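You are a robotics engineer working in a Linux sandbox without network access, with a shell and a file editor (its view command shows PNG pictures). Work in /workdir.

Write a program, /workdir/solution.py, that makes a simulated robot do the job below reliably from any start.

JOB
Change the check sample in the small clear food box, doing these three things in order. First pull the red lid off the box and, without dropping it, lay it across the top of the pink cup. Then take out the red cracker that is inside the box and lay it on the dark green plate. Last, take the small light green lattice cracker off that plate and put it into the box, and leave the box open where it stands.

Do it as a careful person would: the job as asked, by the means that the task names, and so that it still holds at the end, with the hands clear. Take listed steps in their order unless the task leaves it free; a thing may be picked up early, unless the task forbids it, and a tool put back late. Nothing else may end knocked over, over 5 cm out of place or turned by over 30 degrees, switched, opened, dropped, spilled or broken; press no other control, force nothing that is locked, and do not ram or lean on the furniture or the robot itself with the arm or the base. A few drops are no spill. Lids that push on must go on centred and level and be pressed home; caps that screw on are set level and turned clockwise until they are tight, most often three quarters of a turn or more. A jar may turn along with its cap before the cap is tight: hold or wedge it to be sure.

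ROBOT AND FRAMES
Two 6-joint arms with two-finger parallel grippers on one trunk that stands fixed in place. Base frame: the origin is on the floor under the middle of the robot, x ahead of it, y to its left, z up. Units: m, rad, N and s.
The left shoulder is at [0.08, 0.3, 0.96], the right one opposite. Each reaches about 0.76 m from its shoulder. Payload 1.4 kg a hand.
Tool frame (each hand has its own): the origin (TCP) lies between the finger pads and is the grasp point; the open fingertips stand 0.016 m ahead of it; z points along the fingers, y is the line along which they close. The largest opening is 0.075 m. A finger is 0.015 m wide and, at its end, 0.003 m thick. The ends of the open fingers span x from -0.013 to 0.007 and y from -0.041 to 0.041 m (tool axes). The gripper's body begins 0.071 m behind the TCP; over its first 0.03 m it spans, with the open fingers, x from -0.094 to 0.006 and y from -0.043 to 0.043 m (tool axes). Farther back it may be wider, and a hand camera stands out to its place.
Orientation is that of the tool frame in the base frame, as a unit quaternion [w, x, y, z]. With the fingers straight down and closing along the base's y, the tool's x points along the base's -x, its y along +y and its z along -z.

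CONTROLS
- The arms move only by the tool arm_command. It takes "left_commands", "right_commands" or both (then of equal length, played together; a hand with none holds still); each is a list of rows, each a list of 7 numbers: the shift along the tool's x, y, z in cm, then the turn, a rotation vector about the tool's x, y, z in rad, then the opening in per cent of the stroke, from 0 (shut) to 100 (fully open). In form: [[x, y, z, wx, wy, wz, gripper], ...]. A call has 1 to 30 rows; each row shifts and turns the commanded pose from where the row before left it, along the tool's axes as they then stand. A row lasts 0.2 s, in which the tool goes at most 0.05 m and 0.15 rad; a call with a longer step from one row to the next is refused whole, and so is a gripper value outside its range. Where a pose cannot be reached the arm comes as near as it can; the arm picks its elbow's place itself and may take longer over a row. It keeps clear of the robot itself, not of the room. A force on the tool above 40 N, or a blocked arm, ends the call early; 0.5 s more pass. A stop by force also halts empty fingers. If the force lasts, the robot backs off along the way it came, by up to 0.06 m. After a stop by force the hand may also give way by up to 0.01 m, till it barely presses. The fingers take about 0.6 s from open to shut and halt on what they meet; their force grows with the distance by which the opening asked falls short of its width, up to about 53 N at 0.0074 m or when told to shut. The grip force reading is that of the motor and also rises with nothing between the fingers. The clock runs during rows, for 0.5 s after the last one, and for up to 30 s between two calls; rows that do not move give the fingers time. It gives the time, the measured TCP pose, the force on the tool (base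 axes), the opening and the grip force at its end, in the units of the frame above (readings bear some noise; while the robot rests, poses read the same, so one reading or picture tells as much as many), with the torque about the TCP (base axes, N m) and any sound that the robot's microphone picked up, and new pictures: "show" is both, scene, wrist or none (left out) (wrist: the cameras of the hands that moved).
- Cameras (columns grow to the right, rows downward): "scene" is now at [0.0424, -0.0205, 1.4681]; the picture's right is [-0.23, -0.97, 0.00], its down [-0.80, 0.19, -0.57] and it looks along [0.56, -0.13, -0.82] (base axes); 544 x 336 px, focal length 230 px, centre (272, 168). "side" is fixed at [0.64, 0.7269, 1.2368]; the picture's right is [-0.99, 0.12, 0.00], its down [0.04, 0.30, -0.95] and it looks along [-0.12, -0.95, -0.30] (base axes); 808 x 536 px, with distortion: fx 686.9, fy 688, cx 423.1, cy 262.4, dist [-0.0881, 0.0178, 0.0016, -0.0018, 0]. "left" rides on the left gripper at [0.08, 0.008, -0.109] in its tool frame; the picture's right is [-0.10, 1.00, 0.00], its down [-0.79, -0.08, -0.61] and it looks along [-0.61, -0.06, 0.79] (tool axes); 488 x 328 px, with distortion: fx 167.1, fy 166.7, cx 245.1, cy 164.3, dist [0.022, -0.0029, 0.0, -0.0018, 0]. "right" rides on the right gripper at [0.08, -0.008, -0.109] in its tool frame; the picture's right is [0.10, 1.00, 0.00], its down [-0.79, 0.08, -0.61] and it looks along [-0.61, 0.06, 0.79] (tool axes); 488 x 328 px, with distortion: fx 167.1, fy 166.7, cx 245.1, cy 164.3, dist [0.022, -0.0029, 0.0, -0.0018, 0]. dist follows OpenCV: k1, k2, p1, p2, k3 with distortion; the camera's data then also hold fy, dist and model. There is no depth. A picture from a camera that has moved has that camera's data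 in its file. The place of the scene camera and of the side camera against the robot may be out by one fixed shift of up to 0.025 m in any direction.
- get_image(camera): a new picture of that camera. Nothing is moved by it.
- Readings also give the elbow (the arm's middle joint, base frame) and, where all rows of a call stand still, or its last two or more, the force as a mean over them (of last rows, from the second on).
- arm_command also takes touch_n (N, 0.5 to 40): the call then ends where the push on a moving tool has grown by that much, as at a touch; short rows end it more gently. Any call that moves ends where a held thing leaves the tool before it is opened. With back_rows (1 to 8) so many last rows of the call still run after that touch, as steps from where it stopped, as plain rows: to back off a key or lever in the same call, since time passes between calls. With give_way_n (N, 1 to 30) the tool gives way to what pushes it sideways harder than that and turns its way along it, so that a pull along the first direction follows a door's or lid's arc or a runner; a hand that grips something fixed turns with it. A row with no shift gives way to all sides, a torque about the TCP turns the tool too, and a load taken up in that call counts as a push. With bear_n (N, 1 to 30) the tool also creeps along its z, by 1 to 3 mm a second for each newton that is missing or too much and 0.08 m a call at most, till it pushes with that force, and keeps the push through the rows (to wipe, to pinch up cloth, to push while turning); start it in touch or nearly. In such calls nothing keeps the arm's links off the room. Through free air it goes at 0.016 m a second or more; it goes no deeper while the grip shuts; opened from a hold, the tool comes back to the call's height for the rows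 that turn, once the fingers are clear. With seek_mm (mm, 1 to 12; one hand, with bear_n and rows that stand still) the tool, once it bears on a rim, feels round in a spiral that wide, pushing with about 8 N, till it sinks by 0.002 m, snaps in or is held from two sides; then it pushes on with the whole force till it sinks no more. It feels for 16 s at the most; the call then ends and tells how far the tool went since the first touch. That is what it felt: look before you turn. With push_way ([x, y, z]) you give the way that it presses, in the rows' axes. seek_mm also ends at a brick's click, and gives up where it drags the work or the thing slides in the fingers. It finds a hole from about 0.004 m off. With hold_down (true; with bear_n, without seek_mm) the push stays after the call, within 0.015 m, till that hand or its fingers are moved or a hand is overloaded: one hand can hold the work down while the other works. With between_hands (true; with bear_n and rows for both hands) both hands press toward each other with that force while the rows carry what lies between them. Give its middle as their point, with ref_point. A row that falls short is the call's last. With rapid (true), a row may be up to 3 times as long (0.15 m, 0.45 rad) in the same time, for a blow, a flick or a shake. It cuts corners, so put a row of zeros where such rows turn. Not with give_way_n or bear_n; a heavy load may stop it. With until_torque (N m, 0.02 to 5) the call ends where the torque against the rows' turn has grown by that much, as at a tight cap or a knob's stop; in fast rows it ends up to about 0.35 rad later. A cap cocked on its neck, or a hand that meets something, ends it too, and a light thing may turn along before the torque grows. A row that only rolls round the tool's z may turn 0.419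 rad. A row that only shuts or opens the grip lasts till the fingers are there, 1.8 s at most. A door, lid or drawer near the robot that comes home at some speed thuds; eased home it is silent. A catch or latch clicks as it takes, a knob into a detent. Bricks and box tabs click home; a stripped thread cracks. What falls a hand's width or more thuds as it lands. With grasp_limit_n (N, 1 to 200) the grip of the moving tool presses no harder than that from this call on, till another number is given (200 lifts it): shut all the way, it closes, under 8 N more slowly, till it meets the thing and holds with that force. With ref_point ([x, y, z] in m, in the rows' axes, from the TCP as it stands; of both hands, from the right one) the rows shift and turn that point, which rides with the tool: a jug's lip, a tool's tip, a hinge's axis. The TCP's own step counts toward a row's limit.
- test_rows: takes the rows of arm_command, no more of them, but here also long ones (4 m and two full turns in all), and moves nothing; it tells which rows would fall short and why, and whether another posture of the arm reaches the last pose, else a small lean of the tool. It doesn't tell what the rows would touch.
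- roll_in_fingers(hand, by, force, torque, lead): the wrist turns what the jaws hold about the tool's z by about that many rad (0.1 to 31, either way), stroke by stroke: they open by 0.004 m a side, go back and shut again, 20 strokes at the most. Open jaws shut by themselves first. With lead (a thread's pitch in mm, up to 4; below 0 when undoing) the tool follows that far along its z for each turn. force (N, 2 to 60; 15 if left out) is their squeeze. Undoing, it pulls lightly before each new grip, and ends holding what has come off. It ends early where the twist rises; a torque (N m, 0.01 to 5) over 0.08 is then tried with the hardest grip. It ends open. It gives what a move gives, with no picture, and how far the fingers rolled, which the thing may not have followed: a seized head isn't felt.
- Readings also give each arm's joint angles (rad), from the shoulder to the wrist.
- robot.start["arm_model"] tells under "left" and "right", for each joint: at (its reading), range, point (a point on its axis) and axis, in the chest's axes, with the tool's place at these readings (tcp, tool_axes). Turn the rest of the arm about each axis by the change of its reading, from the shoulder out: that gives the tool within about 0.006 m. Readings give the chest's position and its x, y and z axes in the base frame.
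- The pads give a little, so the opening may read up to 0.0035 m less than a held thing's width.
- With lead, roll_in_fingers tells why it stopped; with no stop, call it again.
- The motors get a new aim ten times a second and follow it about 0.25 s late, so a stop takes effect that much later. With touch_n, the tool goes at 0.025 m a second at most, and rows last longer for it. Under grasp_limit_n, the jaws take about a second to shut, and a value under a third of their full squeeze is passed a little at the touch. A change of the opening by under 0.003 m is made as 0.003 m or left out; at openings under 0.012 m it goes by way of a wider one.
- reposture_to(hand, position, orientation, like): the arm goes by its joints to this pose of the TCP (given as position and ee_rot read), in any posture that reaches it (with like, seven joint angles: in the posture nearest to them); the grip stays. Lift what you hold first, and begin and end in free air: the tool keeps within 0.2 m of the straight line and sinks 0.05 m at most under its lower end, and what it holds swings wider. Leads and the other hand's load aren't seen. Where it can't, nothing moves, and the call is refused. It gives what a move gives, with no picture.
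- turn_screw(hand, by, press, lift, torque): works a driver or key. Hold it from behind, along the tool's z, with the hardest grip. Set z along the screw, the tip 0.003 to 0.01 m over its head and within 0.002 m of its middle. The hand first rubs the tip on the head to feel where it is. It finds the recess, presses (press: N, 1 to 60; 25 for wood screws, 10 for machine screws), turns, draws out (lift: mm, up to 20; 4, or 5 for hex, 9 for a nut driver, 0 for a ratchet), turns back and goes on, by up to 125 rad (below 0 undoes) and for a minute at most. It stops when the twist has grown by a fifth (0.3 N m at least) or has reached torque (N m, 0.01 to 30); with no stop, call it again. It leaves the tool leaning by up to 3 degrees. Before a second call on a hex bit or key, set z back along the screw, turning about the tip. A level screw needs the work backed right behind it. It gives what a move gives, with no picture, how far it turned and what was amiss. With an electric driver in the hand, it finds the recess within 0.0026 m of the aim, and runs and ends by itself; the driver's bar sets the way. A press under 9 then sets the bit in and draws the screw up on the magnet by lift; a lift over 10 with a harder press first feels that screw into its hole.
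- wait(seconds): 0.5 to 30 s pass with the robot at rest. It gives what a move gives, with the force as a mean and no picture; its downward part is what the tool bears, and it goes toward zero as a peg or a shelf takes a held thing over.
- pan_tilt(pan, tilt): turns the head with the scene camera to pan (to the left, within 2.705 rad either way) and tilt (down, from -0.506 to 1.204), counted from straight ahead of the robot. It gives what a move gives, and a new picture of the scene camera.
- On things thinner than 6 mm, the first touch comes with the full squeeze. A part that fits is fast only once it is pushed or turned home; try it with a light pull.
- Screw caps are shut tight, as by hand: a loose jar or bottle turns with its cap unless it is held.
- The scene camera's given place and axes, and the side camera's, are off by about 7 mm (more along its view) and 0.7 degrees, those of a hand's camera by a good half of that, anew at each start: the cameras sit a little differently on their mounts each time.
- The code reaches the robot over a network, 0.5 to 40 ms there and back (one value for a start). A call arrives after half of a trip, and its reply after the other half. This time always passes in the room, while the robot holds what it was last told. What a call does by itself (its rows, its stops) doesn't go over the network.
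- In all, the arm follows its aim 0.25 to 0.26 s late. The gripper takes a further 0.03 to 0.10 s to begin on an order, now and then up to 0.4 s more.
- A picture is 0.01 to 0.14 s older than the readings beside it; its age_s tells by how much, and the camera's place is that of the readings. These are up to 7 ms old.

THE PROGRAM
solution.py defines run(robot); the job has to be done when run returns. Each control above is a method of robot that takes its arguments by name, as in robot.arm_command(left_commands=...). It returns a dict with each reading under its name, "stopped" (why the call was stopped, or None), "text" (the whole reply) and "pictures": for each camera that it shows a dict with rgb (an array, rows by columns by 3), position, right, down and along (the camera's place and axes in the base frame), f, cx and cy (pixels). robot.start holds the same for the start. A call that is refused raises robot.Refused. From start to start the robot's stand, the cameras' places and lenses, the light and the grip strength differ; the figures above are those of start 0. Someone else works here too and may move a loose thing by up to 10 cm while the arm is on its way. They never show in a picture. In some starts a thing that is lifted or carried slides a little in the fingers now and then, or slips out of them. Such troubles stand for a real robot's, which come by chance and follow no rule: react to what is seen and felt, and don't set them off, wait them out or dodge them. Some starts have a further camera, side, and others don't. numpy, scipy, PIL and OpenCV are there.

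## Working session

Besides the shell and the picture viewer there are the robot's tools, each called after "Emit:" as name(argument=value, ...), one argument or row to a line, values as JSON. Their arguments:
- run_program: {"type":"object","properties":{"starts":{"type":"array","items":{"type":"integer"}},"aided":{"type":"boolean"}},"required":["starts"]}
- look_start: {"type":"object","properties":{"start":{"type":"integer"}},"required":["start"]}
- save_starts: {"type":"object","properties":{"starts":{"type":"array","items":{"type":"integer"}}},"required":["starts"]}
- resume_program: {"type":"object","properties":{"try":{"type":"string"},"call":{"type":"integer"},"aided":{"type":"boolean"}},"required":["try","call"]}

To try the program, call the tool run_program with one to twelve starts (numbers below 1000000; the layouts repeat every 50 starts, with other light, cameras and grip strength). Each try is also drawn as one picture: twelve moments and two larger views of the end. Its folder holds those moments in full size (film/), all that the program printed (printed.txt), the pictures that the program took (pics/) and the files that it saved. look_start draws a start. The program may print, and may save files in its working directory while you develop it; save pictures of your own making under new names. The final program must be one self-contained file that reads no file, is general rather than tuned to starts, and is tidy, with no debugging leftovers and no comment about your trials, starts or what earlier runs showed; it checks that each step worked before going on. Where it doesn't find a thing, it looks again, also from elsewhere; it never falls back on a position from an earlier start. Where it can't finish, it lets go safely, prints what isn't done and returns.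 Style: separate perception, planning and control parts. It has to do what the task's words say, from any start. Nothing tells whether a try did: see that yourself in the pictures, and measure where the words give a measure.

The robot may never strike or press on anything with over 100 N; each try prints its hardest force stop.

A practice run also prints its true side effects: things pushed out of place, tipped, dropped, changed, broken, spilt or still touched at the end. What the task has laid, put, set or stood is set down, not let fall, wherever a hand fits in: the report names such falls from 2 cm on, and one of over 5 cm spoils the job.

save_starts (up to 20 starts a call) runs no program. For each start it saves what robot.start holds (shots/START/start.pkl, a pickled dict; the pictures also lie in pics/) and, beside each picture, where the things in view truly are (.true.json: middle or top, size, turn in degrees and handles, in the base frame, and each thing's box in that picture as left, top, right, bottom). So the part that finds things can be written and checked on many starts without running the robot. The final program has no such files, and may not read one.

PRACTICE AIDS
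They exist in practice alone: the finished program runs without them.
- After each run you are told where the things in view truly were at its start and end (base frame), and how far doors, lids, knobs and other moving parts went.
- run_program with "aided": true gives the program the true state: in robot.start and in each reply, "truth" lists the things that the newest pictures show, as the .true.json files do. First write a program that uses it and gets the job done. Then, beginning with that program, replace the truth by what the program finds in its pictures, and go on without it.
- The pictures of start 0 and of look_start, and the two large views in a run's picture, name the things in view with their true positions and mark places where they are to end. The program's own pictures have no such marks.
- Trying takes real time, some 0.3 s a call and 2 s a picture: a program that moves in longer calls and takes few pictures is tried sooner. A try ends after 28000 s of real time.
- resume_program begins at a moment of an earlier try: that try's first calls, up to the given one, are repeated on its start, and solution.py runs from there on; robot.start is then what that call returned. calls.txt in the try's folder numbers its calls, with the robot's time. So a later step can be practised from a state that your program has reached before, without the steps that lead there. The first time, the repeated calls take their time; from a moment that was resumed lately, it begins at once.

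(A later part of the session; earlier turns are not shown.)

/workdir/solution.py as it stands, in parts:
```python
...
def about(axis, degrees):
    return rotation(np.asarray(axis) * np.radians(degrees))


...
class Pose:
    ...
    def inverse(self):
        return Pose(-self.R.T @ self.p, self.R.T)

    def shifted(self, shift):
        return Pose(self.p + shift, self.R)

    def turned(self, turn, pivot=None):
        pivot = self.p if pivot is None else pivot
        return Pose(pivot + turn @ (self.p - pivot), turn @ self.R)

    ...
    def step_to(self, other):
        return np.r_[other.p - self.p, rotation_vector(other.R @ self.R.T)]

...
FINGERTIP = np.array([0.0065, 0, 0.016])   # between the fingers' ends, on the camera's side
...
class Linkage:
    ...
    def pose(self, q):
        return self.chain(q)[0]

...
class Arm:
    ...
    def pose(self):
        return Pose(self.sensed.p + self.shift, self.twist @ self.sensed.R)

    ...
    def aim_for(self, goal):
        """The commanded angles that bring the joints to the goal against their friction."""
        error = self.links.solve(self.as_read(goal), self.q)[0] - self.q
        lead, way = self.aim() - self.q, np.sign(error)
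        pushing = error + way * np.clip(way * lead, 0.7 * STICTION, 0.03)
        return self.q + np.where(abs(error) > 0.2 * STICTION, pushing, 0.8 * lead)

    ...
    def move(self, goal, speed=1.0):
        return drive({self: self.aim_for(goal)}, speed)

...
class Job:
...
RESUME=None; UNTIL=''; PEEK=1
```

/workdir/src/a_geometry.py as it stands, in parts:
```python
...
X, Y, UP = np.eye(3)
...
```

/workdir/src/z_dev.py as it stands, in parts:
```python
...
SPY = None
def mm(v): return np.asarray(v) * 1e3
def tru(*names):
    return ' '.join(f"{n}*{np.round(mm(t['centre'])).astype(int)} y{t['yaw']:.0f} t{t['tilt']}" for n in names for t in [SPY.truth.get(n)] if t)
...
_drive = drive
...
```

```bash
cd /workdir && cat src/e_job.py src/z_dev.py; ls tools runs | head -80
```

```text
# ----------------------------------------------------------------------------------------- job

class Job:
    def __init__(self, robot):
        self.robot = robot
        self.left, self.right = Arm(robot, "left"), Arm(robot, "right")
        self.room = Room()

    def look(self, arm, lid_leeway=None, doubt=None):
        view = arm.view()
        arm.correct(self.room.update(view, arm.doubt() if doubt is None else doubt, arm.pose.p, lid_leeway))
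        if self.room.seen:
            arm.last_look = arm.q
        return view

    def take_bearings(self, arm, doubt, things, radius):
        view = arm.view()
        step = self.room.take_bearings(view, doubt, arm.pose.p, things, radius)
        if step is not None:
            arm.correct(step)
        return view

    def find_things(self):
        room = self.room
        if not survey(View(self.robot.start["pictures"]["scene"]), room.lid, room.cup, room.plate):
            raise Trouble("the box, the cup and the plate were not all found")
        room.table = room.plate.pose.p[2]

    def take_up_box(self):
        left, right, room = self.left, self.right, self.room
        lid = room.lid
        right.move(right.pose.shifted([-0.02, 0, 0.06]))
        right.swing(clasp_pose(upright(lid.pose.p, -18), 0.055, 0.125, 34), CAMERA_UP_POSTURE)
        self.look(right, doubt=leeway(xy=0.03, z=0.02, lean=3, yaw=3))
        room.shift_all(-0.6 * right.shift)
        right.correct(np.r_[-0.6 * right.shift, 0, 0, 0])
        self.home = lid.pose
        self.handover = plan_clasp(right, self.home, HANDOVER_HEIGHT)
        left.jaws = 0.045
        left.swing(pinch_pose(lid.pose.shifted(-0.03 * X), -70, 0.07, 0.10), LEVEL_POSTURE)
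        self.take_bearings(left, left.doubt(), [lid, room.cup, room.plate], 0.042)
        heading = plan_pinch(left, lid.pose, self.handover)
        for gap, height in ((0.04, 0.015), (0.02, 0)):
            left.settle(pinch_pose(lid.pose, heading, gap, height), 0.003)
            self.sight_left_fingers(0.018)
            self.take_bearings(left, leeway(xy=0.0005, z=0.008, lean=0.1, yaw=0.1), [lid], 0)
            self.sight_left_fingers(0.006)
        left.settle(pinch_pose(lid.pose, heading, 0.012))
        for push in (0.001, 0.004, 0.007):
            before = lid.pose
            left.settle(pinch_pose(lid.pose, heading, -push), speed=0.3)
            self.look(right)
            if (before.inverse() @ lid.pose).p[1] < -0.0007:
                break
        left.set_jaws(0)
        self.grip = lid.pose.inverse() @ left.pose
        room.lid_carried = True
        left.move(left.pose.shifted(0.015 * UP), 0.5)
        left.settle(self.handover @ self.grip, 0.003, 0.5)
        self.watch_lid()

    def sight_left_fingers(self, radius):
        view = self.look(self.right)
        shift = find_other_fingers(view, self.left.pose, self.left.width, radius, self.room.lid)
        if shift is not None:
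            self.left.correct(np.r_[shift, 0, 0, 0])
        return shift

    def watch_lid(self, spread=leeway(xy=0.01, z=0.01, lean=4, yaw=4)):
        lid = self.room.lid
        lid.pose = self.left.pose @ self.grip.inverse()
        self.look(self.right, spread)
        self.grip = lid.pose.inverse() @ self.left.pose

    def clasp_box(self):
        left, right, lid = self.left, self.right, self.room.lid
        steady = leeway(xy=0.002, z=0.002, lean=0.4, yaw=1)
        for back, height in ((0.06, 0.05), (0.032, 0), (0.018, 0)):
            right.settle(clasp_pose(lid.pose, back, height), 0.003 if back > 0.02 else 0.001)
            self.watch_lid(steady)
        for _ in range(3):
            right.settle(clasp_pose(lid.pose), speed=0.3)
            self.watch_lid(steady)
            if (lid.pose.inverse() @ right.pose @ FINGERTIP)[0] > CLASP_SPOT[0] - 0.002:
                break
        right.set_jaws(0)
        self.watch_lid(steady)
        self.clasp = lid.pose.inverse() @ right.pose

    def pull_lid(self):
        left, right, box = self.left, self.right, self.room.lid.pose
        way = box.R @ [0.05, 0.2, 1]
        points = {left: np.array([0, 0, 0.012]), right: np.array([0, -0.025, 0.01])}
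        rest = {arm: (arm.q, arm.aim()) for arm in (left, right)}
        for force in range(6, 37, 2):
            reply = drive({arm: aim + arm.links.yielding(q, force * way * (1 if arm is left else -1), points[arm])
                           for arm, (q, aim) in rest.items()}, 0.3)
            if "pop" in reply["text"] or reply["stopped"]:
                break
        drive({arm: aim for arm, (q, aim) in rest.items()}, 0.5)

    def peel_lid(self):
        left, right = self.left, self.right
        box = right.pose @ self.clasp.inverse()
        hand = left.pose
        rolled = right.pose.turned(about(box.R[:, 0], 12), hand @ FINGERTIP)
        drive({left: left.aim_for(hand.shifted(box.R @ [0, 0.006, 0.002])), right: right.aim_for(rolled)}, 0.4)
        left.move(hand.shifted(box.R @ [0, 0.022, 0.008]), 0.3)
        left.move(hand.shifted(box.R @ [0, 0.03, 0.028]), 0.4)
        left.move(hand.shifted(box.R @ [0.04, 0.04, 0.035]), 0.5)
        left.move(hand.shifted(box.R @ [0.05, 0.04, 0.07]), 0.5)

    def set_box_back(self):
        right = self.right
        self.box = plan_clasp(right, self.home, 0)
        right.settle(self.box.shifted(0.025 * UP) @ self.clasp, 0.003, 0.5)
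        right.move(self.box.shifted(0.003 * UP) @ self.clasp, 0.3)
        right.set_jaws(STROKE)
        right.move(right.pose.shifted(self.box.R @ [-0.02, 0, 0.001]), 0.3)
        right.move(right.pose.shifted(self.box.R @ [-0.04, 0, 0.03]), 0.5)

    def lay_lid(self):
        left, right, room = self.left, self.right, self.room
        right.move(clasp_pose(self.box, 0.06, 0.13, 34))
        right.move(at_fingertips(room.cup.pose.p + [-0.2, 0, 0.16], tool_axes(-14, 28, 180)))
        self.watch_lid()
        yaw = plan_lid_yaw(left, self.grip, room.cup.pose, self.box)
        for height in (0.035, 0.015):
            left.settle(lid_on_cup(room.cup.pose, yaw, height) @ self.grip, 0.002, 0.6)
            self.watch_lid()
        left.settle(lid_on_cup(room.cup.pose, yaw, 0.008) @ self.grip, 0.001, 0.4)
        left.move(lid_on_cup(room.cup.pose, yaw, -0.002) @ self.grip, 0.3)
        self.watch_lid()
        left.set_jaws(0.034)
        left.move(left.pose.shifted(room.lid.pose.R @ [0, 0.03, 0]), 0.4)
        self.look(right, leeway(xy=0.01, z=0.01, lean=4, yaw=4))


STEPS = ["find_things", "take_up_box", "clasp_box", "pull_lid", "peel_lid", "set_box_back", "lay_lid"]


def run(robot):
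    job = Job(robot)
    for step in STEPS:
        getattr(job, step)()


# ---- development harness (not part of the final program)
import pickle, os, functools
np.set_printoptions(precision=1, suppress=True, linewidth=200)
class Spy:
    def __init__(s, robot): s.r = robot; s.n = 0; s.truth = {}; s.start = robot.start; s.Refused = robot.Refused; s.t = 0; s.note(robot.start)
    def note(s, r):
        for t in r.get('truth') or []:
            n = t['name']
            if n == 'cracker': n = 'red' if max(t['size'][:2]) > 0.0295 else 'green'
            s.truth[n] = t
        s.t = r.get('time_s', s.t)
        for l in r['text'].split('\n'):
            if any(k in l for k in ('reach', 'stopped', 'heard')): print(f'   ![{s.n}]', l[:190])
    def __getattr__(s, k):
        def f(**kw):
            r = getattr(s.r, k)(**kw); s.n += 1; s.note(r); return r
        return f
SPY = None
def mm(v): return np.asarray(v) * 1e3
def tru(*names):
    return ' '.join(f"{n}*{np.round(mm(t['centre'])).astype(int)} y{t['yaw']:.0f} t{t['tilt']}" for n in names for t in [SPY.truth.get(n)] if t)
def wrap(cls, name, after):
    f = getattr(cls, name)
    @functools.wraps(f)
    def g(self, *a, **k):
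        n = SPY.n; r = f(self, *a, **k); after(self, r, n, *a, **k); return r
    setattr(cls, name, g)
def overlay(v, items, name, sc=2):
    im = cv2.resize(v.rgb[..., ::-1].astype(np.uint8), None, fx=sc, fy=sc, interpolation=cv2.INTER_CUBIC)
    for th, pose in items:
        pts, px, n = outline(v, v.pose, th, pose)
        if not len(px): continue
        for p, k in zip(px, find_edges(v, th.colour, px, n, 2)):
            if abs(p).max() < 2000: cv2.circle(im, tuple(int(x) for x in (p + .5) * sc), 1, (255, 255, 0) if abs(k) < 1.2 else (255, 0, 255), -1)
    cv2.imwrite(name, im)
def _look(j, r, n, arm, *a, **k):
    overlay(r, [(t, t.pose) for t in (j.room.lid, j.room.cup, j.room.plate)] + [(make_fingers(h.width), h.pose) for h in (j.left, j.right)], f'o{SPY.n:03d}.jpg')
    L = j.room.lid.pose
    print(f"[{SPY.n}] look {arm.side[0]} err {mm(arm.shift)} {np.degrees(rotation_vector(arm.twist))} seen {''.join(sorted(t.name.split()[1][0] for t in j.room.seen))} lid {mm(L @ [0,0,LID_MIDDLE])} y{L.yaw:.1f} t{L.lean:.1f} tip {mm(L.inverse() @ arm.pose @ FINGERTIP)} {tru('lid')}")
def _settle(arm, r, n, goal, *a, **k):
    m = goal.step_to(arm.pose); print(f"[{SPY.n}] settle {arm.side[0]} n{SPY.n-n} miss {mm(m[:3])} {np.degrees(m[3:])} q {np.round(arm.q,2).tolist()}")
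def _jaws(arm, r, n, *a, **k): print(f"[{SPY.n}] jaws {arm.side[0]} {arm.width}")
def _sight(j, r, n, *a, **k): print('      sight', None if r is None else mm(r), 'tip', mm(j.room.lid.pose.inverse() @ j.left.pose @ FINGERTIP))
_drive = drive
def drive(aims, speed=1.0):
    r = _drive(aims, speed)
    if len(aims) == 2: print(f"[{SPY.n}] both", *[f"{a.side[0]} {mm(a.pose.p)} F{a.force} w{a.width} lead{np.round(a.aim()-a.q,2).tolist()}" for a in aims])
    return r
wrap(Job, 'look', _look); wrap(Job, 'take_bearings', _look); wrap(Arm, 'settle', _settle); wrap(Arm, 'set_jaws', _jaws); wrap(Job, 'sight_left_fingers', _sight)
def _state(job):
    P = lambda o: {k: v for k, v in o.__dict__.items() if k not in ('robot',)}
    return P(job)
class _Pk(pickle.Pickler):
    def persistent_id(s, o):
        if isinstance(o, Spy): return 'spy'
        if isinstance(o, type) and o.__name__ in globals() and globals()[o.__name__] is o and o.__module__ == Job.__module__: return o.__name__
class _Un(pickle.Unpickler):
    def persistent_load(s, k): return SPY if k == 'spy' else globals()[k]
def run(robot):
    global SPY
    SPY = Spy(robot); steps = list(STEPS)
    if RESUME:
        job, SPY.n = _Un(open(f'/workdir/runs/{RESUME[0]}/{RESUME[1]}.pkl', 'rb')).load(); steps = steps[steps.index(RESUME[1]):]
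    else: job = Job(SPY)
    for step in steps:
        if step == UNTIL: break
        print(f'== {step} call {SPY.n} t {SPY.t}'); _Pk(open(step + '.pkl', 'wb')).dump((job, SPY.n))
        getattr(job, step)()
        if SPY.truth and PEEK:
            SPY.get_image(camera='side' if 'side' in robot.start['pictures'] else 'scene'); print('   ', tru('lid', 'food box', 'red', 'green', 'plastic cup', 'side plate'))
runs:
004_start3
005_start0
006_start6
007_start6
008_start6
009_start6
010_start6
011_start6
012_start6
013_start6
014_start6
015_start6
016_start0
017_start6
018_start6
019_start6
020_start6
021_start6
022_start6
023_start6
024_start6
025_start6
026_start6
027_start1
027_start3
027_start6
028_start6
029_start6
030_start6
031_start6
032_start6
033_start6
034_start6
035_start6
036_start6
037_start6
038_start6
039_start6
040_start6

tools:
col.py
dev.py
kin.py
last.sh
mont.py
pose.py
pr.sh
shape.py
tab.py
vis.py
```

View /workdir/start0/pics/000_side.png

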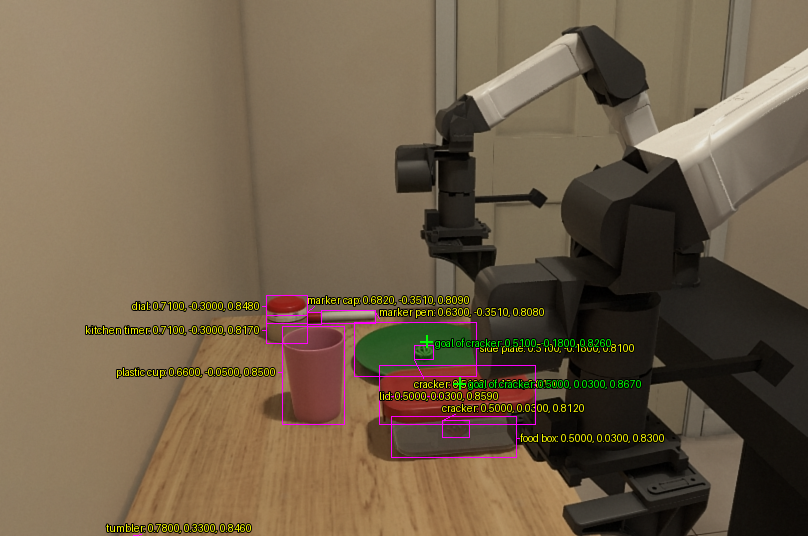

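```bash
cd /workdir && ls runs/040_start6 runs/040_start6/pics runs/040_start6/film | head -120; cat runs/040_start6/printed.txt | cut -c1-230; cat tools/mont.py tools/pr.sh tools/last.sh; ls exp
```

```text
runs/040_start6:
calls.txt
clasp_box.pkl
film
film.png
find_things.pkl
lay_lid.pkl
o005.jpg
o007.jpg
o009.jpg
o010.jpg
o011.jpg
o013.jpg
o014.jpg
o015.jpg
o018.jpg
o022.jpg
o024.jpg
o028.jpg
o031.jpg
o034.jpg
o037.jpg
o039.jpg
o041.jpg
o043.jpg
o070.jpg
o073.jpg
o075.jpg
o079.jpg
o082.jpg
peel_lid.pkl
pics
printed.txt
pull_lid.pkl
set_box_back.pkl
solution.py
take_up_box.pkl

runs/040_start6/film:
00_0s.png
01_8s.png
02_21s.png
03_28s.png
04_33s.png
05_39s.png
06_52s.png
07_58s.png
08_63s.png
09_69s.png
10_82s.png
11_86s.png

runs/040_start6/pics:
000_left.json
000_left.png
000_right.json
000_right.png
000_scene.json
000_scene.png
000_side.json
000_side.png
001_side.json
001_side.png
006_right.json
006_right.png
009_left.json
009_left.png
011_right.json
011_right.png
012_left.json
012_left.png
013_right.json
013_right.png
015_right.json
015_right.png
016_left.json
016_left.png
017_right.json
017_right.png
021_right.json
021_right.png
025_right.json
025_right.png
027_right.json
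027_right.png
032_right.json
032_right.png
033_side.json
033_side.png
035_right.json
035_right.png
039_right.json
039_right.png
042_right.json
042_right.png
044_right.json
044_right.png
047_right.json
047_right.png
049_right.json
049_right.png
050_side.json
050_side.png
058_side.json
058_side.png
066_side.json
066_side.png
078_side.json
078_side.png
081_right.json
081_right.png
085_right.json
085_right.png
087_right.json
087_right.png
092_right.json
092_right.png
095_right.json
095_right.png
096_side.json
== find_things call 0 t 0.0
    lid*[500  30 859] y0 t0 food box*[500  30 830] y0 t0 red*[500  30 812] y-90 t0 green*[ 510 -180  814] y-90 t0 plastic cup*[660 -50 850] y-90 t0 side plate*[ 510 -180  810] y-90 t0
== take_up_box call 1 t 0.0
[5] look r err [ 19.5 -29.1 -10.7] [-1.7  2.8  0.5] seen clp lid [510.6  11.5 861.1] y0.5 t0.0 tip [-69.6  -1.2 120.2] lid*[500  30 859] y0 t0
[7] look l err [-8.9 -5.7  9.2] [ 2.3 -3.5  2. ] seen clp lid [498.9  29.  867.5] y0.5 t0.0 tip [-66.3 104.3 169.3] lid*[500  30 859] y0 t0
[8] settle l n1 miss [0.4 0.3 2.9] [ 0.  -0.6  0.1] q [-0.01, 0.93, 2.09, -1.41, 0.39, 1.59]
[9] look r err [  7.6 -11.6  -4.4] [-1.7  2.8  0.6] seen clp lid [498.7  29.  867.5] y0.5 t0.0 tip [-69.6  -1.1 120.1] lid*[500  30 859] y0 t0
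      sight [ 9.4 -3.9  0.1] tip [-19.9  77.3  77.5]
[10] look l err [ 0.5 -9.6  5.2] [ 2.3 -3.5  2. ] seen clp lid [498.7  29.  867.5] y0.5 t0.0 tip [-19.9  77.4  73.5] lid*[500  30 859] y0 t0
[11] look r err [  7.6 -11.7  -4.3] [-1.7  2.8  0.6] seen clp lid [498.8  29.  867.5] y0.6 t0.0 tip [-69.6  -1.1 120.2] lid*[500  30 859] y0 t0
      sight [2.4 1.1 0.5] tip [-17.5  78.5  73.9]
[12] settle l n1 miss [-0.2  0.5 -0.4] [ 0.1  0.5 -0.1] q [0.04, 0.97, 2.13, -1.46, 0.43, 1.59]
[13] look r err [  7.6 -11.8  -4.2] [-1.7  2.8  0.6] seen clp lid [498.8  28.9 867.5] y0.6 t0.0 tip [-69.6  -1.  120.3] lid*[500  30 859] y0 t0
      sight None tip [-30.2  61.6  59.1]
[14] look l err [ 3.  -8.4  5.4] [ 2.3 -3.5  2. ] seen clp lid [498.8  28.9 867.5] y0.6 t0.0 tip [-30.1  61.7  58.8] lid*[500  30 859] y0 t0
[15] look r err [  7.6 -11.9  -4.3] [-1.6  2.8  0.6] seen clp lid [498.8  28.8 867.5] y0.6 t0.0 tip [-69.7  -1.1 120.2] lid*[500  30 859] y0 t0
      sight None tip [-30.2  61.7  58.8]
[16] settle l n1 miss [-0.9 -1.   0.3] [ 0.   0.  -0.2] q [0.06, 0.97, 2.13, -1.47, 0.45, 1.59]
[17] settle l n1 miss [0.5 0.3 1.1] [-0.4 -0.3  0. ] q [0.09, 0.98, 2.12, -1.5, 0.48, 1.61]
[18] look r err [  7.7 -11.8  -3.9] [-1.6  2.9  0.6] seen clp lid [498.8  28.8 867.5] y0.7 t0.0 tip [-69.5  -0.9 120.5] lid*[500  30 859] y0 t0
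[21] settle l n3 miss [-0.   1.1  0.9] [-0.  -0.2 -0.1] q [0.1, 0.97, 2.12, -1.48, 0.49, 1.6]
[22] look r err [  7.6 -11.7  -4. ] [-1.7  2.8  0.6] seen clp lid [498.9  28.5 867.5] y1.0 t0.0 tip [-69.7  -0.1 120.5] lid*[500  29 859] y0 t0
[23] settle l n1 miss [0.8 1.2 0.1] [0.1 0.  0.1] q [0.11, 0.97, 2.12, -1.48, 0.51, 1.6]
[24] look r err [  7.5 -11.1  -4.2] [-1.8  2.8  0.6] seen clp lid [498.8  27.7 867.5] y1.5 t0.0 tip [-69.7   1.9 120.3] lid*[500  28 859] y1 t0
[25] jaws l 0.0156
[27] settle l n1 miss [-1.   0.1 -2.7] [0.2 1.  0.1] q [0.08, 0.98, 1.83, -1.21, 0.18, 1.62]
[28] look r err [  7.4 -11.4  -2.8] [-1.4  2.8  0.6] seen lp lid [495.8  23.2 900. ] y-15.3 t1.5 tip [-66.2 -14.   87.5] lid*[497  24 890] y-16 t2
    lid*[497  24 890] y-16 t2 food box*[497  23 861] y-16 t2 red*[496  23 843] y-106 t2 green*[ 510 -180  814] y-90 t0 plastic cup*[660 -50 850] y-90 t0 side plate*[ 510 -180  810] y-90 t0
== clasp_box call 29 t 30.8
[30] settle r n1 miss [-0.8 -0.8 -0.1] [-0.4 -0.1 -0.3] q [1.18, 0.74, 1.48, 0.78, 2.42, -1.74]
[31] look r err [  6.6 -12.2  -2.3] [-1.8  2.8  0.6] seen lp lid [495.9  23.7 899.8] y-15.4 t1.5 tip [-101.1   -2.9   54.7] lid*[497  24 890] y-16 t2
[33] settle r n2 miss [ 0.6 -0.4 -1.9] [-0.1  0.  -0.2] q [1.12, 0.84, 1.54, 0.54, 2.4, -1.83]
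[34] look r err [  6.6 -12.2  -2.3] [-1.8  2.8  0.6] seen  lid [495.9  23.7 899.8] y-15.4 t1.5 tip [-71.3  -0.3   2.1] lid*[497  24 890] y-16 t1
[36] settle r n2 miss [0.1 0.  0.4] [-0.3  0.3 -0.2] q [1.09, 0.84, 1.54, 0.52, 2.4, -1.87]
[37] look r err [ 5.5 -9.5 -2.5] [-1.7  3.3  0.9] seen l lid [496.   24.3 899.9] y-15.3 t1.5 tip [-59.9   2.1   3.9] lid*[497  24 890] y-16 t1
[38] settle r n1 miss [-0.1 -0.2  0.9] [ 0.   0.2 -0. ] q [1.04, 0.84, 1.55, 0.46, 2.4, -1.93]
[39] look r err [ 4.3 -9.2 -3. ] [-1.4  3.1  1. ] seen lp lid [496.7  24.6 898.9] y-15.1 t1.5 tip [-42.   -0.6   5.3] lid*[500  25 890] y-15 t1
[40] settle r n1 miss [-0.8  1.   0. ] [-0.1 -0.1  0.1] q [1.04, 0.84, 1.54, 0.46, 2.4, -1.94]
[41] look r err [ 4.4 -9.4 -3.3] [-1.4  3.2  1.1] seen lp lid [496.6  24.8 898.6] y-15.1 t1.4 tip [-40.7   0.5   4.1] lid*[500  26 890] y-15 t1
[42] jaws r 0.0732
[43] look r err [ 3.9 -9.8 -3.4] [-1.4  3.1  1. ] seen lp lid [496.9  25.  898.6] y-14.9 t1.4 tip [-40.8  -0.3   4. ] lid*[501  26 890] y-15 t1
    lid*[501  26 890] y-15 t1 food box*[500  26 861] y-15 t1 red*[500  25 843] y-105 t1 green*[ 510 -180  814] y-90 t0 plastic cup*[660 -50 850] y-90 t0 side plate*[ 510 -180  810] y-90 t0
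== pull_lid call 44 t 40.7
[45] both l [488.2  91.  898. ] F[-0.7 -0.1 -4.7] w0.0156 lead[-0.01, -0.03, -0.02, -0.03, -0.01, 0.02] r [440.3  40.4 845.7] F[0.9 3.7 6.1] w0.0732 lead[-0.01, 0.04, 0.02, 0.07, -0.06, -0.01]
[46] both l [488.4  91.3 898.5] F[-1.5 -0.5 -7.8] w0.0156 lead[-0.01, -0.04, -0.03, -0.04, -0.01, 0.03] r [439.3  40.2 844.4] F[ 0.7 -0.7  7.6] w0.0732 lead[-0.01, 0.05, 0.03, 0.09, -0.09, -0.01]
[47] both l [488.4  91.  899. ] F[ -2.7  -1.2 -10.3] w0.0156 lead[-0.01, -0.05, -0.03, -0.05, -0.0, 0.04] r [439.3  40.2 843.4] F[-0.7 -1.3 10.2] w0.0732 lead[-0.01, 0.07, 0.04, 0.11, -0.11, -0.01]
[48] both l [488.9  91.7 898.6] F[  2.4  -2.2 -14.7] w0.0156 lead[-0.01, -0.06, -0.03, -0.07, -0.0, 0.06] r [438.9  41.1 841.8] F[-0.6 -0.9 10.7] w0.0732 lead[-0.01, 0.08, 0.05, 0.14, -0.13, -0.01]
   ![49] heard: pop
[49] both l [488.8  92.2 900.1] F[ -5.4  -2.5 -11.5] w0.0156 lead[-0.01, -0.08, -0.04, -0.07, 0.0, 0.05] r [438.6  41.  839.2] F[ 1.3  2.6 12.4] w0.0732 lead[-0.01, 0.09, 0.06, 0.16, -0.15, -0.02]
[50] both l [487.1  90.4 897.2] F[-1.4 -1.3 -2.3] w0.0156 lead[0.0, -0.0, 0.0, 0.0, -0.01, 0.0] r [442.3  40.1 845.2] F[-0.8  0.7  0.3] w0.0732 lead[-0.0, -0.0, 0.0, 0.0, 0.01, -0.01]
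    lid*[501  28 888] y-15 t1 food box*[502  27 857] y-15 t1 red*[503  26 839] y-105 t1 green*[ 510 -180  814] y-90 t0 plastic cup*[660 -50 850] y-90 t0 side plate*[ 510 -180  810] y-90 t0
== peel_lid call 51 t 50.2
[52] both l [487.8  95.9 894.8] F[-0.8 -1.1 -2.3] w0.0155 lead[-0.01, -0.01, -0.01, -0.02, -0.01, 0.03] r [444.5  51.5 835.8] F[0.9 2.4 0. ] w0.0732 lead[-0.0, -0.01, 0.01, -0.02, -0.01, 0.01]
    lid*[532  43 918] y-14 t9 food box*[532  51 881] y-12 t18 red*[533  49 861] y-103 t18 green*[ 510 -180  814] y-90 t0 plastic cup*[660 -50 850] y-90 t0 side plate*[ 510 -180  810] y-90 t0
== set_box_back call 57 t 57.8
[62] settle r n5 miss [-0.5 -1.2 -2.1] [-0.6  0.2  0.3] q [1.04, 0.86, 1.58, 0.36, 2.4, -2.0]
[64] jaws r 0.075
    lid*[586  72 956] y-3 t6 food box*[451  40 850] y-15 t17 red*[453  20 829] y-104 t17 green*[ 510 -180  814] y-90 t0 plastic cup*[660 -50 850] y-90 t0 side plate*[ 510 -180  810] y-90 t0
== lay_lid call 67 t 70.8
[70] look r err [ 3.7 -7.1 -3.6] [-1.5  2.6  1.6] seen cp lid [528.3  46.3 938.4] y-21.8 t5.3 tip [ -34.1 -116.1   81.8] lid*[586  72 956] y-3 t6
[72] settle l n2 miss [-0.4 -1.2 -0.9] [ 0.1  0.2 -0.4] q [0.24, 1.05, 1.39, -0.8, 0.77, 1.59]
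[73] look r err [ 3.5 -7.3 -4.2] [-1.6  2.5  1.3] seen lp lid [667.4 -44.1 926.4] y17.1 t8.7 tip [-204.8   61.9   86. ] lid*[586  72 956] y-3 t6
[74] settle l n1 miss [-1.  -0.7  1.6] [ 0.   0.1 -0.2] q [0.23, 1.26, 1.22, -1.1, 0.65, 1.8]
[75] look r err [ 3.9 -7.  -4.3] [-1.6  2.6  1.4] seen lp lid [651.8 -56.  922. ] y11.3 t1.4 tip [-189.2   45.2  109.9] lid*[586  72 956] y-3 t6
[77] settle l n2 miss [ 0.9  0.1 -0.3] [-0.   0.5  0. ] q [0.21, 1.33, 1.12, -1.05, 0.61, 1.82]
[79] look r err [ 4.  -6.9 -4.4] [-1.7  2.7  1.4] seen lp lid [659.4 -49.6 907.4] y10.1 t1.0 tip [-199.1   35.6  122.6] lid*[586  72 956] y-3 t6
[80] jaws l 0.0335
[82] look r err [ 3.9 -6.9 -4.3] [-1.7  2.7  1.4] seen lp lid [659.8 -49.6 906.2] y10.1 t0.7 tip [-199.5   36.5  123.3] lid*[586  72 956] y-3 t6
    lid*[586  72 956] y-3 t6 food box*[417  47 884] y-169 t95 red*[397  53 830] y-100 t100 green*[ 510 -180  814] y-90 t0 plastic cup*[660 -50 850] y-90 t0 side plate*[ 510 -180  810] y-90 t0
import sys,cv2,numpy as np
# mont out cols cellwidth files[:x,y,w,h]
out=sys.argv[1]; cols=int(sys.argv[2]); W=int(sys.argv[3]); fs=sys.argv[4:]
ims=[]
for f in fs:
    n,*c=f.split(':'); i=cv2.imread(n)
    if c:
        x,y,w,h=map(int,c[0].split(',')); i=i[y:y+h,x:x+w]
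    s=W/i.shape[1]
    i=cv2.resize(i,(W,int(i.shape[0]*s)),interpolation=cv2.INTER_CUBIC if s>1 else cv2.INTER_AREA)
    cv2.putText(i,n.replace('pics/','')[-30:-4],(3,12),0,0.4,(0,255,255),1)
    ims.append(i)
h=max(i.shape[0] for i in ims)
rows=(len(ims)+cols-1)//cols
M=np.zeros((rows*h,cols*W,3),np.uint8)
for k,i in enumerate(ims): M[k//cols*h:k//cols*h+i.shape[0],k%cols*W:k%cols*W+W]=i
cv2.imwrite(out,M)
#!/bin/sh
R=${1:-$(/workdir/tools/last.sh)}; cut -c1-${2:-200} $R/printed.txt
#!/bin/sh
ls -d /workdir/runs/* | tail -1
e1.py
e10.py
e11.py
e12.py
e13.py
e14.py
e15.py
e16.py
e17.py
e18.py
e19.py
e2.py
e20.py
e21.py
e22.py
e23.py
e24.py
e25.py
e26.py
e27.py
e28.py
e29.py
e3.py
e30.py
e31.py
e32.py
e33.py
e34.py
e4.py
e5.py
e6.py
e7.py
e8.py
e9.py
lib.py
lib2.py
```

```bash
cd /workdir/runs/040_start6 && python3 ../../tools/mont.py ../../view/a.png 3 600 pics/033_side.png:300,250,400,260 pics/050_side.png:300,250,400,260 pics/058_side.png:300,250,400,260 pics/066_side.png:300,250,400,260 pics/078_side.png:300,250,400,260 pics/096_side.png:200,200,500,325 pics/039_right.png pics/042_right.png pics/049_right.png; cat ../../exp/e34.py | head -80
```

```text
def run(robot):
    L=Arm(robot,'left'); Rr=Arm(robot,'right'); L.g=0; Rr.g=0
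    Rr.dp=np.array([5.2,-8.3,-14.9])*1e-3
    up=np.array([0,0,0.025]); Y=ex([0,0,np.radians(-19)]); n=Y[:,1]
    both([(L,L.cp+up,L.cR,0),(Rr,Rr.cp+up,Rr.cR,0)],4); both_(robot)
    r=robot.get_image(camera='right'); c=np.array(thing(r,'lid')[0]['centre'])
    piv=c+0.047*n-[0,0,0.008]-Rr.dp
    pl,Rl,pr,Rq=L.cp.copy(),L.cR.copy(),Rr.cp.copy(),Rr.cR.copy()
    for a in (4,7,10,13):
        Q=ex(Y[:,0]*np.radians(a))
        r=both([(L,pl+0.010*n+[0,0,0.004],Rl,0),(Rr,piv+Q@(pr-piv),Q@Rq,0)],3,tag=f'a={a}'); both_(robot,'right'); print(Rr.q)
    both_(robot)
    L.go(pl+0.02*n+[0,0,0.01],step=0.005); both_(robot,'right')
    L.go(pl+0.025*n+[0,0,0.03],step=0.005); both_(robot,'right'); both_(robot)
    r=robot.get_image(camera='side'); show(r,'cracker')
```

View /workdir/view/a.png

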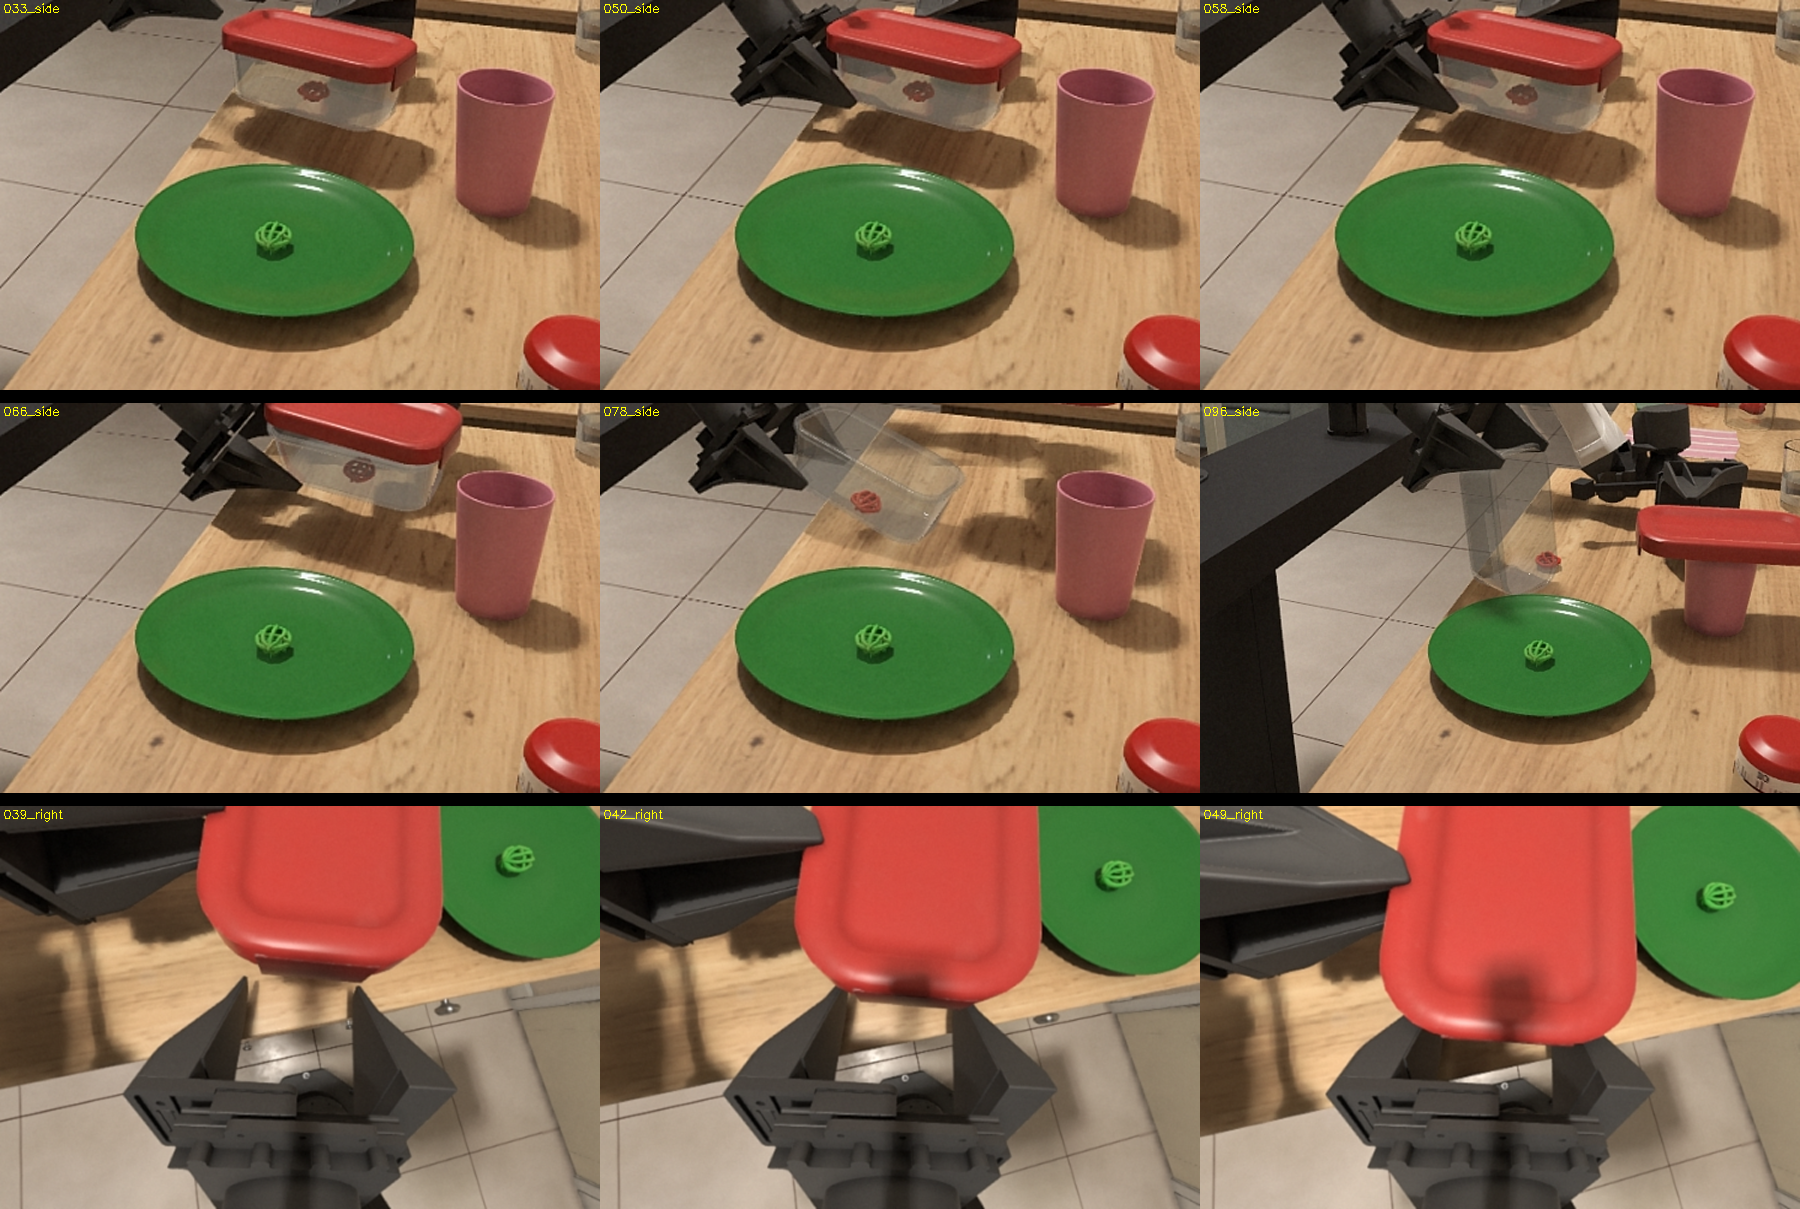

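```bash
cd /workdir && cat > dev.sh <<'E'
#!/bin/sh
# dev.sh RESUME UNTIL PEEK [extra file]
cd /workdir; cat src/[a-e]_*.py src/z_dev.py $4 > solution.py
echo "RESUME=${1:-None}; UNTIL='${2:-}'; PEEK=${3:-1}" >> solution.py
python3 -m py_compile solution.py
E
cat > exp/p1.py <<'E'

def peek(job, tag, cams=('left',)):
    for c in cams + ('side',): SPY.get_image(camera=c)
    l, r = job.left, job.right
    print(tag, tru('lid', 'food box', 'red'), 'L', mm(l.pose.p), l.force, l.width, 'R', mm(r.pose.p), r.force, r.width)
def peel(self):
    left, right = self.left, self.right
    box = right.pose @ self.clasp.inverse()
    hand, r0 = left.pose, right.pose
    peek(self, 'start')
    print(SPY.truth['lid'])
    for a in (5, 10, 15, 20, 25):
        rolled = r0.turned(about(box.R[:, 0], a), hand @ FINGERTIP)
        _drive({left: left.aim_for(hand.shifted(box.R @ [0, 0.002, 0.002])), right: right.aim_for(rolled)}, 0.4)
        peek(self, f'a{a} read {np.degrees(r0.step_to(right.pose)[3:])} {np.degrees(hand.step_to(left.pose)[3:])}')
    for y, z in ((6, 2), (10, 4), (15, 6), (20, 10), (22, 25)):
        left.move(hand.shifted(box.R @ [0, y * 1e-3, z * 1e-3]), 0.4)
        peek(self, f'y{y} z{z}')
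Job.peel_lid = peel
E
./dev.sh "('040_start6','peel_lid')" set_box_back 0 exp/p1.py; sed -n 48,56p runs/040_start6/calls.txt | cut -c1-150
```

```text
48 46.6 s arm_command
49 47.7 s arm_command
50 50.2 s arm_command
51 50.2 s get_image
52 52.1 s arm_command
53 53.5 s arm_command
54 54.8 s arm_command
55 56.3 s arm_command
56 57.8 s arm_command
```

Emit:
resume_program(
  try="040_start6",
  call=51,
  aided=true,
)

```text
start 6: the program ran to its end; ended at 62 s after 32 calls; force stops 0; side effects: food box was pushed out of place; food box is still touched; food box/cap is still touched; picture: runs/041_start6/film.png
truly, at the start (base frame, m): food box middle [0.5, 0.03, 0.83], turned 0.0 degrees; cracker middle [0.5, 0.03, 0.812], turned -90.0 degrees; side plate middle [0.51, -0.18, 0.81], turned -90.0 degrees; cracker middle [0.51, -0.18, 0.814], turned -90.0 degrees; marker pen middle [0.63, -0.351, 0.808], turned -90.0 degrees; lid middle [0.5, 0.03, 0.859], turned 0.0 degrees; marker cap middle [0.682, -0.351, 0.809], turned -90.0 degrees; top right chest drawer middle [0.554, -0.194, 0.644], slid to 0.0 (shut 0.0, open 0.343); top left chest drawer middle [0.554, 0.194, 0.644], slid to 0.0 (shut 0.0, open 0.343); dial middle [0.71, -0.3, 0.848], turned to 0.0 degrees (shut 0.0, open 355.0); kitchen timer middle [0.71, -0.3, 0.817], turned -90.0 degrees; plastic cup middle [0.66, -0.05, 0.85], turned -90.0 degrees; tumbler middle [0.78, 0.33, 0.846], turned -90.0 degrees; dish cloth middle [0.582, 0.638, 0.801], its own corners [[0.478, 0.747, 0.801], [0.472, 0.54, 0.801], [0.681, 0.533, 0.801], [0.686, 0.74, 0.802]], 100% lying open
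truly, at the end (base frame, m): food box middle [0.504, 0.038, 0.852], turned -15.0 degrees; cracker middle [0.501, 0.027, 0.829], turned -104.0 degrees; side plate middle [0.51, -0.18, 0.81], turned -90.0 degrees; cracker middle [0.51, -0.18, 0.814], turned -90.0 degrees; lid middle [0.507, 0.046, 0.907], turned -15.0 degrees; plastic cup middle [0.66, -0.05, 0.85], turned -90.0 degrees; top left chest drawer middle [0.554, 0.194, 0.644], slid to 0.0 (shut 0.0, open 0.343); top right chest drawer middle [0.554, -0.194, 0.644], slid to 0.0 (shut 0.0, open 0.343); tumbler middle [0.78, 0.33, 0.846], turned -90.0 degrees; kitchen timer middle [0.71, -0.3, 0.817], turned -90.0 degrees; dial middle [0.71, -0.3, 0.848], turned to 0.0 degrees (shut 0.0, open 355.0); marker pen middle [0.63, -0.351, 0.808], turned -90.0 degrees; middle left chest drawer middle [0.554, 0.194, 0.419], slid to 0.0 (shut 0.0, open 0.343)
truly, parts that move: top right chest drawer slides from 0 (shut) to 343 (open) mm: 0 at the start, 0 to 0 on the way, 0 at the end; top left chest drawer slides from 0 (shut) to 343 (open) mm: 0 at the start, 0 to 0 on the way, 0 at the end; dial turns from 0 (shut) to 355 (open) degrees: 0 at the start, 0 to 0 on the way, 0 at the end; middle left chest drawer slides from 0 (shut) to 343 (open) mm: 0 at the start, 0 to 0 on the way, 0 at the end
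== peel_lid call 51 t 50.2
start lid*[501  28 888] y-15 t1 food box*[502  27 857] y-15 t1 red*[503  26 839] y-105 t1 L [487.1  90.4 897.2] [-1.4 -1.3 -2.3] 0.0156 R [442.3  40.1 845.2] [-0.8  0.7  0.3] 0.0732
{'name': 'lid', 'centre': [0.501, 0.028, 0.888], 'size': [0.17, 0.098, 0.017], 'yaw': -15.0, 'tilt': 1, 'foot_top_z': [0.879, 0.897]}
a5 read [ 3.8 -1.3 -0. ] [0.1 0.2 0.2] lid*[501  28 886] y-15 t1 food box*[502  29 852] y-15 t3 red*[504  30 834] y-105 t3 L [487.6  92.6 895.6] [-0.7 -0.6 -2.7] 0.0156 R [443.1  43.5 841. ] [ 1.5  5.1 -0.8] 0.0732
a10 read [ 9.5 -3.1 -0.1] [-0.2  0.4  0.3] lid*[502  31 888] y-15 t1 food box*[504  35 852] y-15 t9 red*[506  37 834] y-104 t9 L [487.9  93.9 898.8] [-0.3  0.2 -2.3] 0.0155 R [445.4  49.9 840.4] [-0.4 -1.2  1.4] 0.0732
a15 read [15.6 -3.9 -0.6] [-0.   0.3 -0.2] lid*[502  31 887] y-15 t2 food box*[504  37 847] y-15 t15 red*[507  42 829] y-105 t15 L [487.1  93.1 897.8] [-0.4  0.9 -1.7] 0.0155 R [445.3  55.1 836.5] [ 1.2  3.8 -0.8] 0.0732
a20 read [16.5 -5.2 -0.2] [ 0.1 -0.5 -0.4] lid*[501  30 890] y-15 t2 food box*[503  38 849] y-15 t16 red*[504  35 830] y-104 t16 L [487.7  92.4 900.6] [-0.6  1.2 -3.7] 0.0155 R [445.1  55.1 837.4] [-3.1  0.   5.9] 0.0732
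a25 read [18.  -6.5 -0.2] [-0.  -0.5 -0.3] lid*[501  29 892] y-15 t1 food box*[503  37 851] y-14 t18 red*[499  25 828] y-104 t18 L [487.7  91.9 901.2] [1.5 0.3 1.4] 0.0155 R [444.6  54.7 838.6] [-6.  -2.4 11. ] 0.0732
y6 z2 lid*[501  30 892] y-15 t1 food box*[503  37 851] y-14 t18 red*[499  25 828] y-104 t18 L [488.1  94.4 901. ] [-0.6 -1.   2.1] 0.0155 R [444.6  54.7 838.6] [-6.  -2.4 11. ] 0.0732
y10 z4 lid*[502  36 892] y-15 t1 food box*[503  37 851] y-14 t18 red*[499  26 828] y-104 t18 L [489.7 100.4 901.6] [-2.8 -1.3  1.3] 0.0155 R [444.6  54.7 838.6] [-6.  -2.4 11. ] 0.0732
y15 z6 lid*[504  41 893] y-15 t1 food box*[503  37 851] y-14 t18 red*[500  26 828] y-104 t18 L [491.1 106.4 902.4] [-2.7 -0.2  0.3] 0.0155 R [444.6  54.7 838.6] [-6.  -2.4 11. ] 0.0732
y20 z10 lid*[505  45 894] y-15 t2 food box*[504  37 851] y-14 t19 red*[500  26 828] y-104 t19 L [492.4 110.2 905.1] [ 0.8 -1.  -2.3] 0.0155 R [444.6  54.7 838.6] [-6.  -2.4 11. ] 0.0732
y22 z25 lid*[507  46 907] y-15 t3 food box*[504  38 852] y-15 t20 red*[501  27 829] y-104 t20 L [493.4 111.2 918.7] [ 3.9 -0.7 -3.1] 0.0155 R [444.6  54.7 838.6] [-6.  -2.4 11. ] 0.0732
```

```bash
cd /workdir && cat > exp/p1.py <<'E'

def peek(job, tag, cams=()):
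    for c in cams + ('side',): SPY.get_image(camera=c)
    l, r = job.left, job.right
    T = SPY.truth; d = about(UP, 15) @ (np.array(T['lid']['centre']) - T['food box']['centre'])
    print(tag, 'rel', mm(d), 'tilts', T['lid']['tilt'], T['food box']['tilt'], 'box', mm(T['food box']['centre']), 'L', mm(l.pose.p), l.force)
def peel(self):
    left, right = self.left, self.right
    box = right.pose @ self.clasp.inverse()
    hand, r0 = left.pose, right.pose
    peek(self, 'start', ('left',))
    for a in (7, 9, 11, 13):
        rolled = r0.turned(about(box.R[:, 0], a), hand @ FINGERTIP)
        for _ in range(2): _drive({left: left.aim_for(hand.shifted(box.R @ [0, 0.001, 0.002])), right: right.aim_for(rolled)}, 0.4)
        peek(self, f'a{a}', ('left',))
        for y, z in ((7, 2), (14, 2)):
            left.move(hand.shifted(box.R @ [0, y * 1e-3, z * 1e-3]), 0.4)
            peek(self, f'   y{y} z{z}')
        SPY.get_image(camera='left')
Job.peel_lid = peel
E
./dev.sh "('040_start6','peel_lid')" set_box_back 0 exp/p1.py
```

```text
(no output)
```

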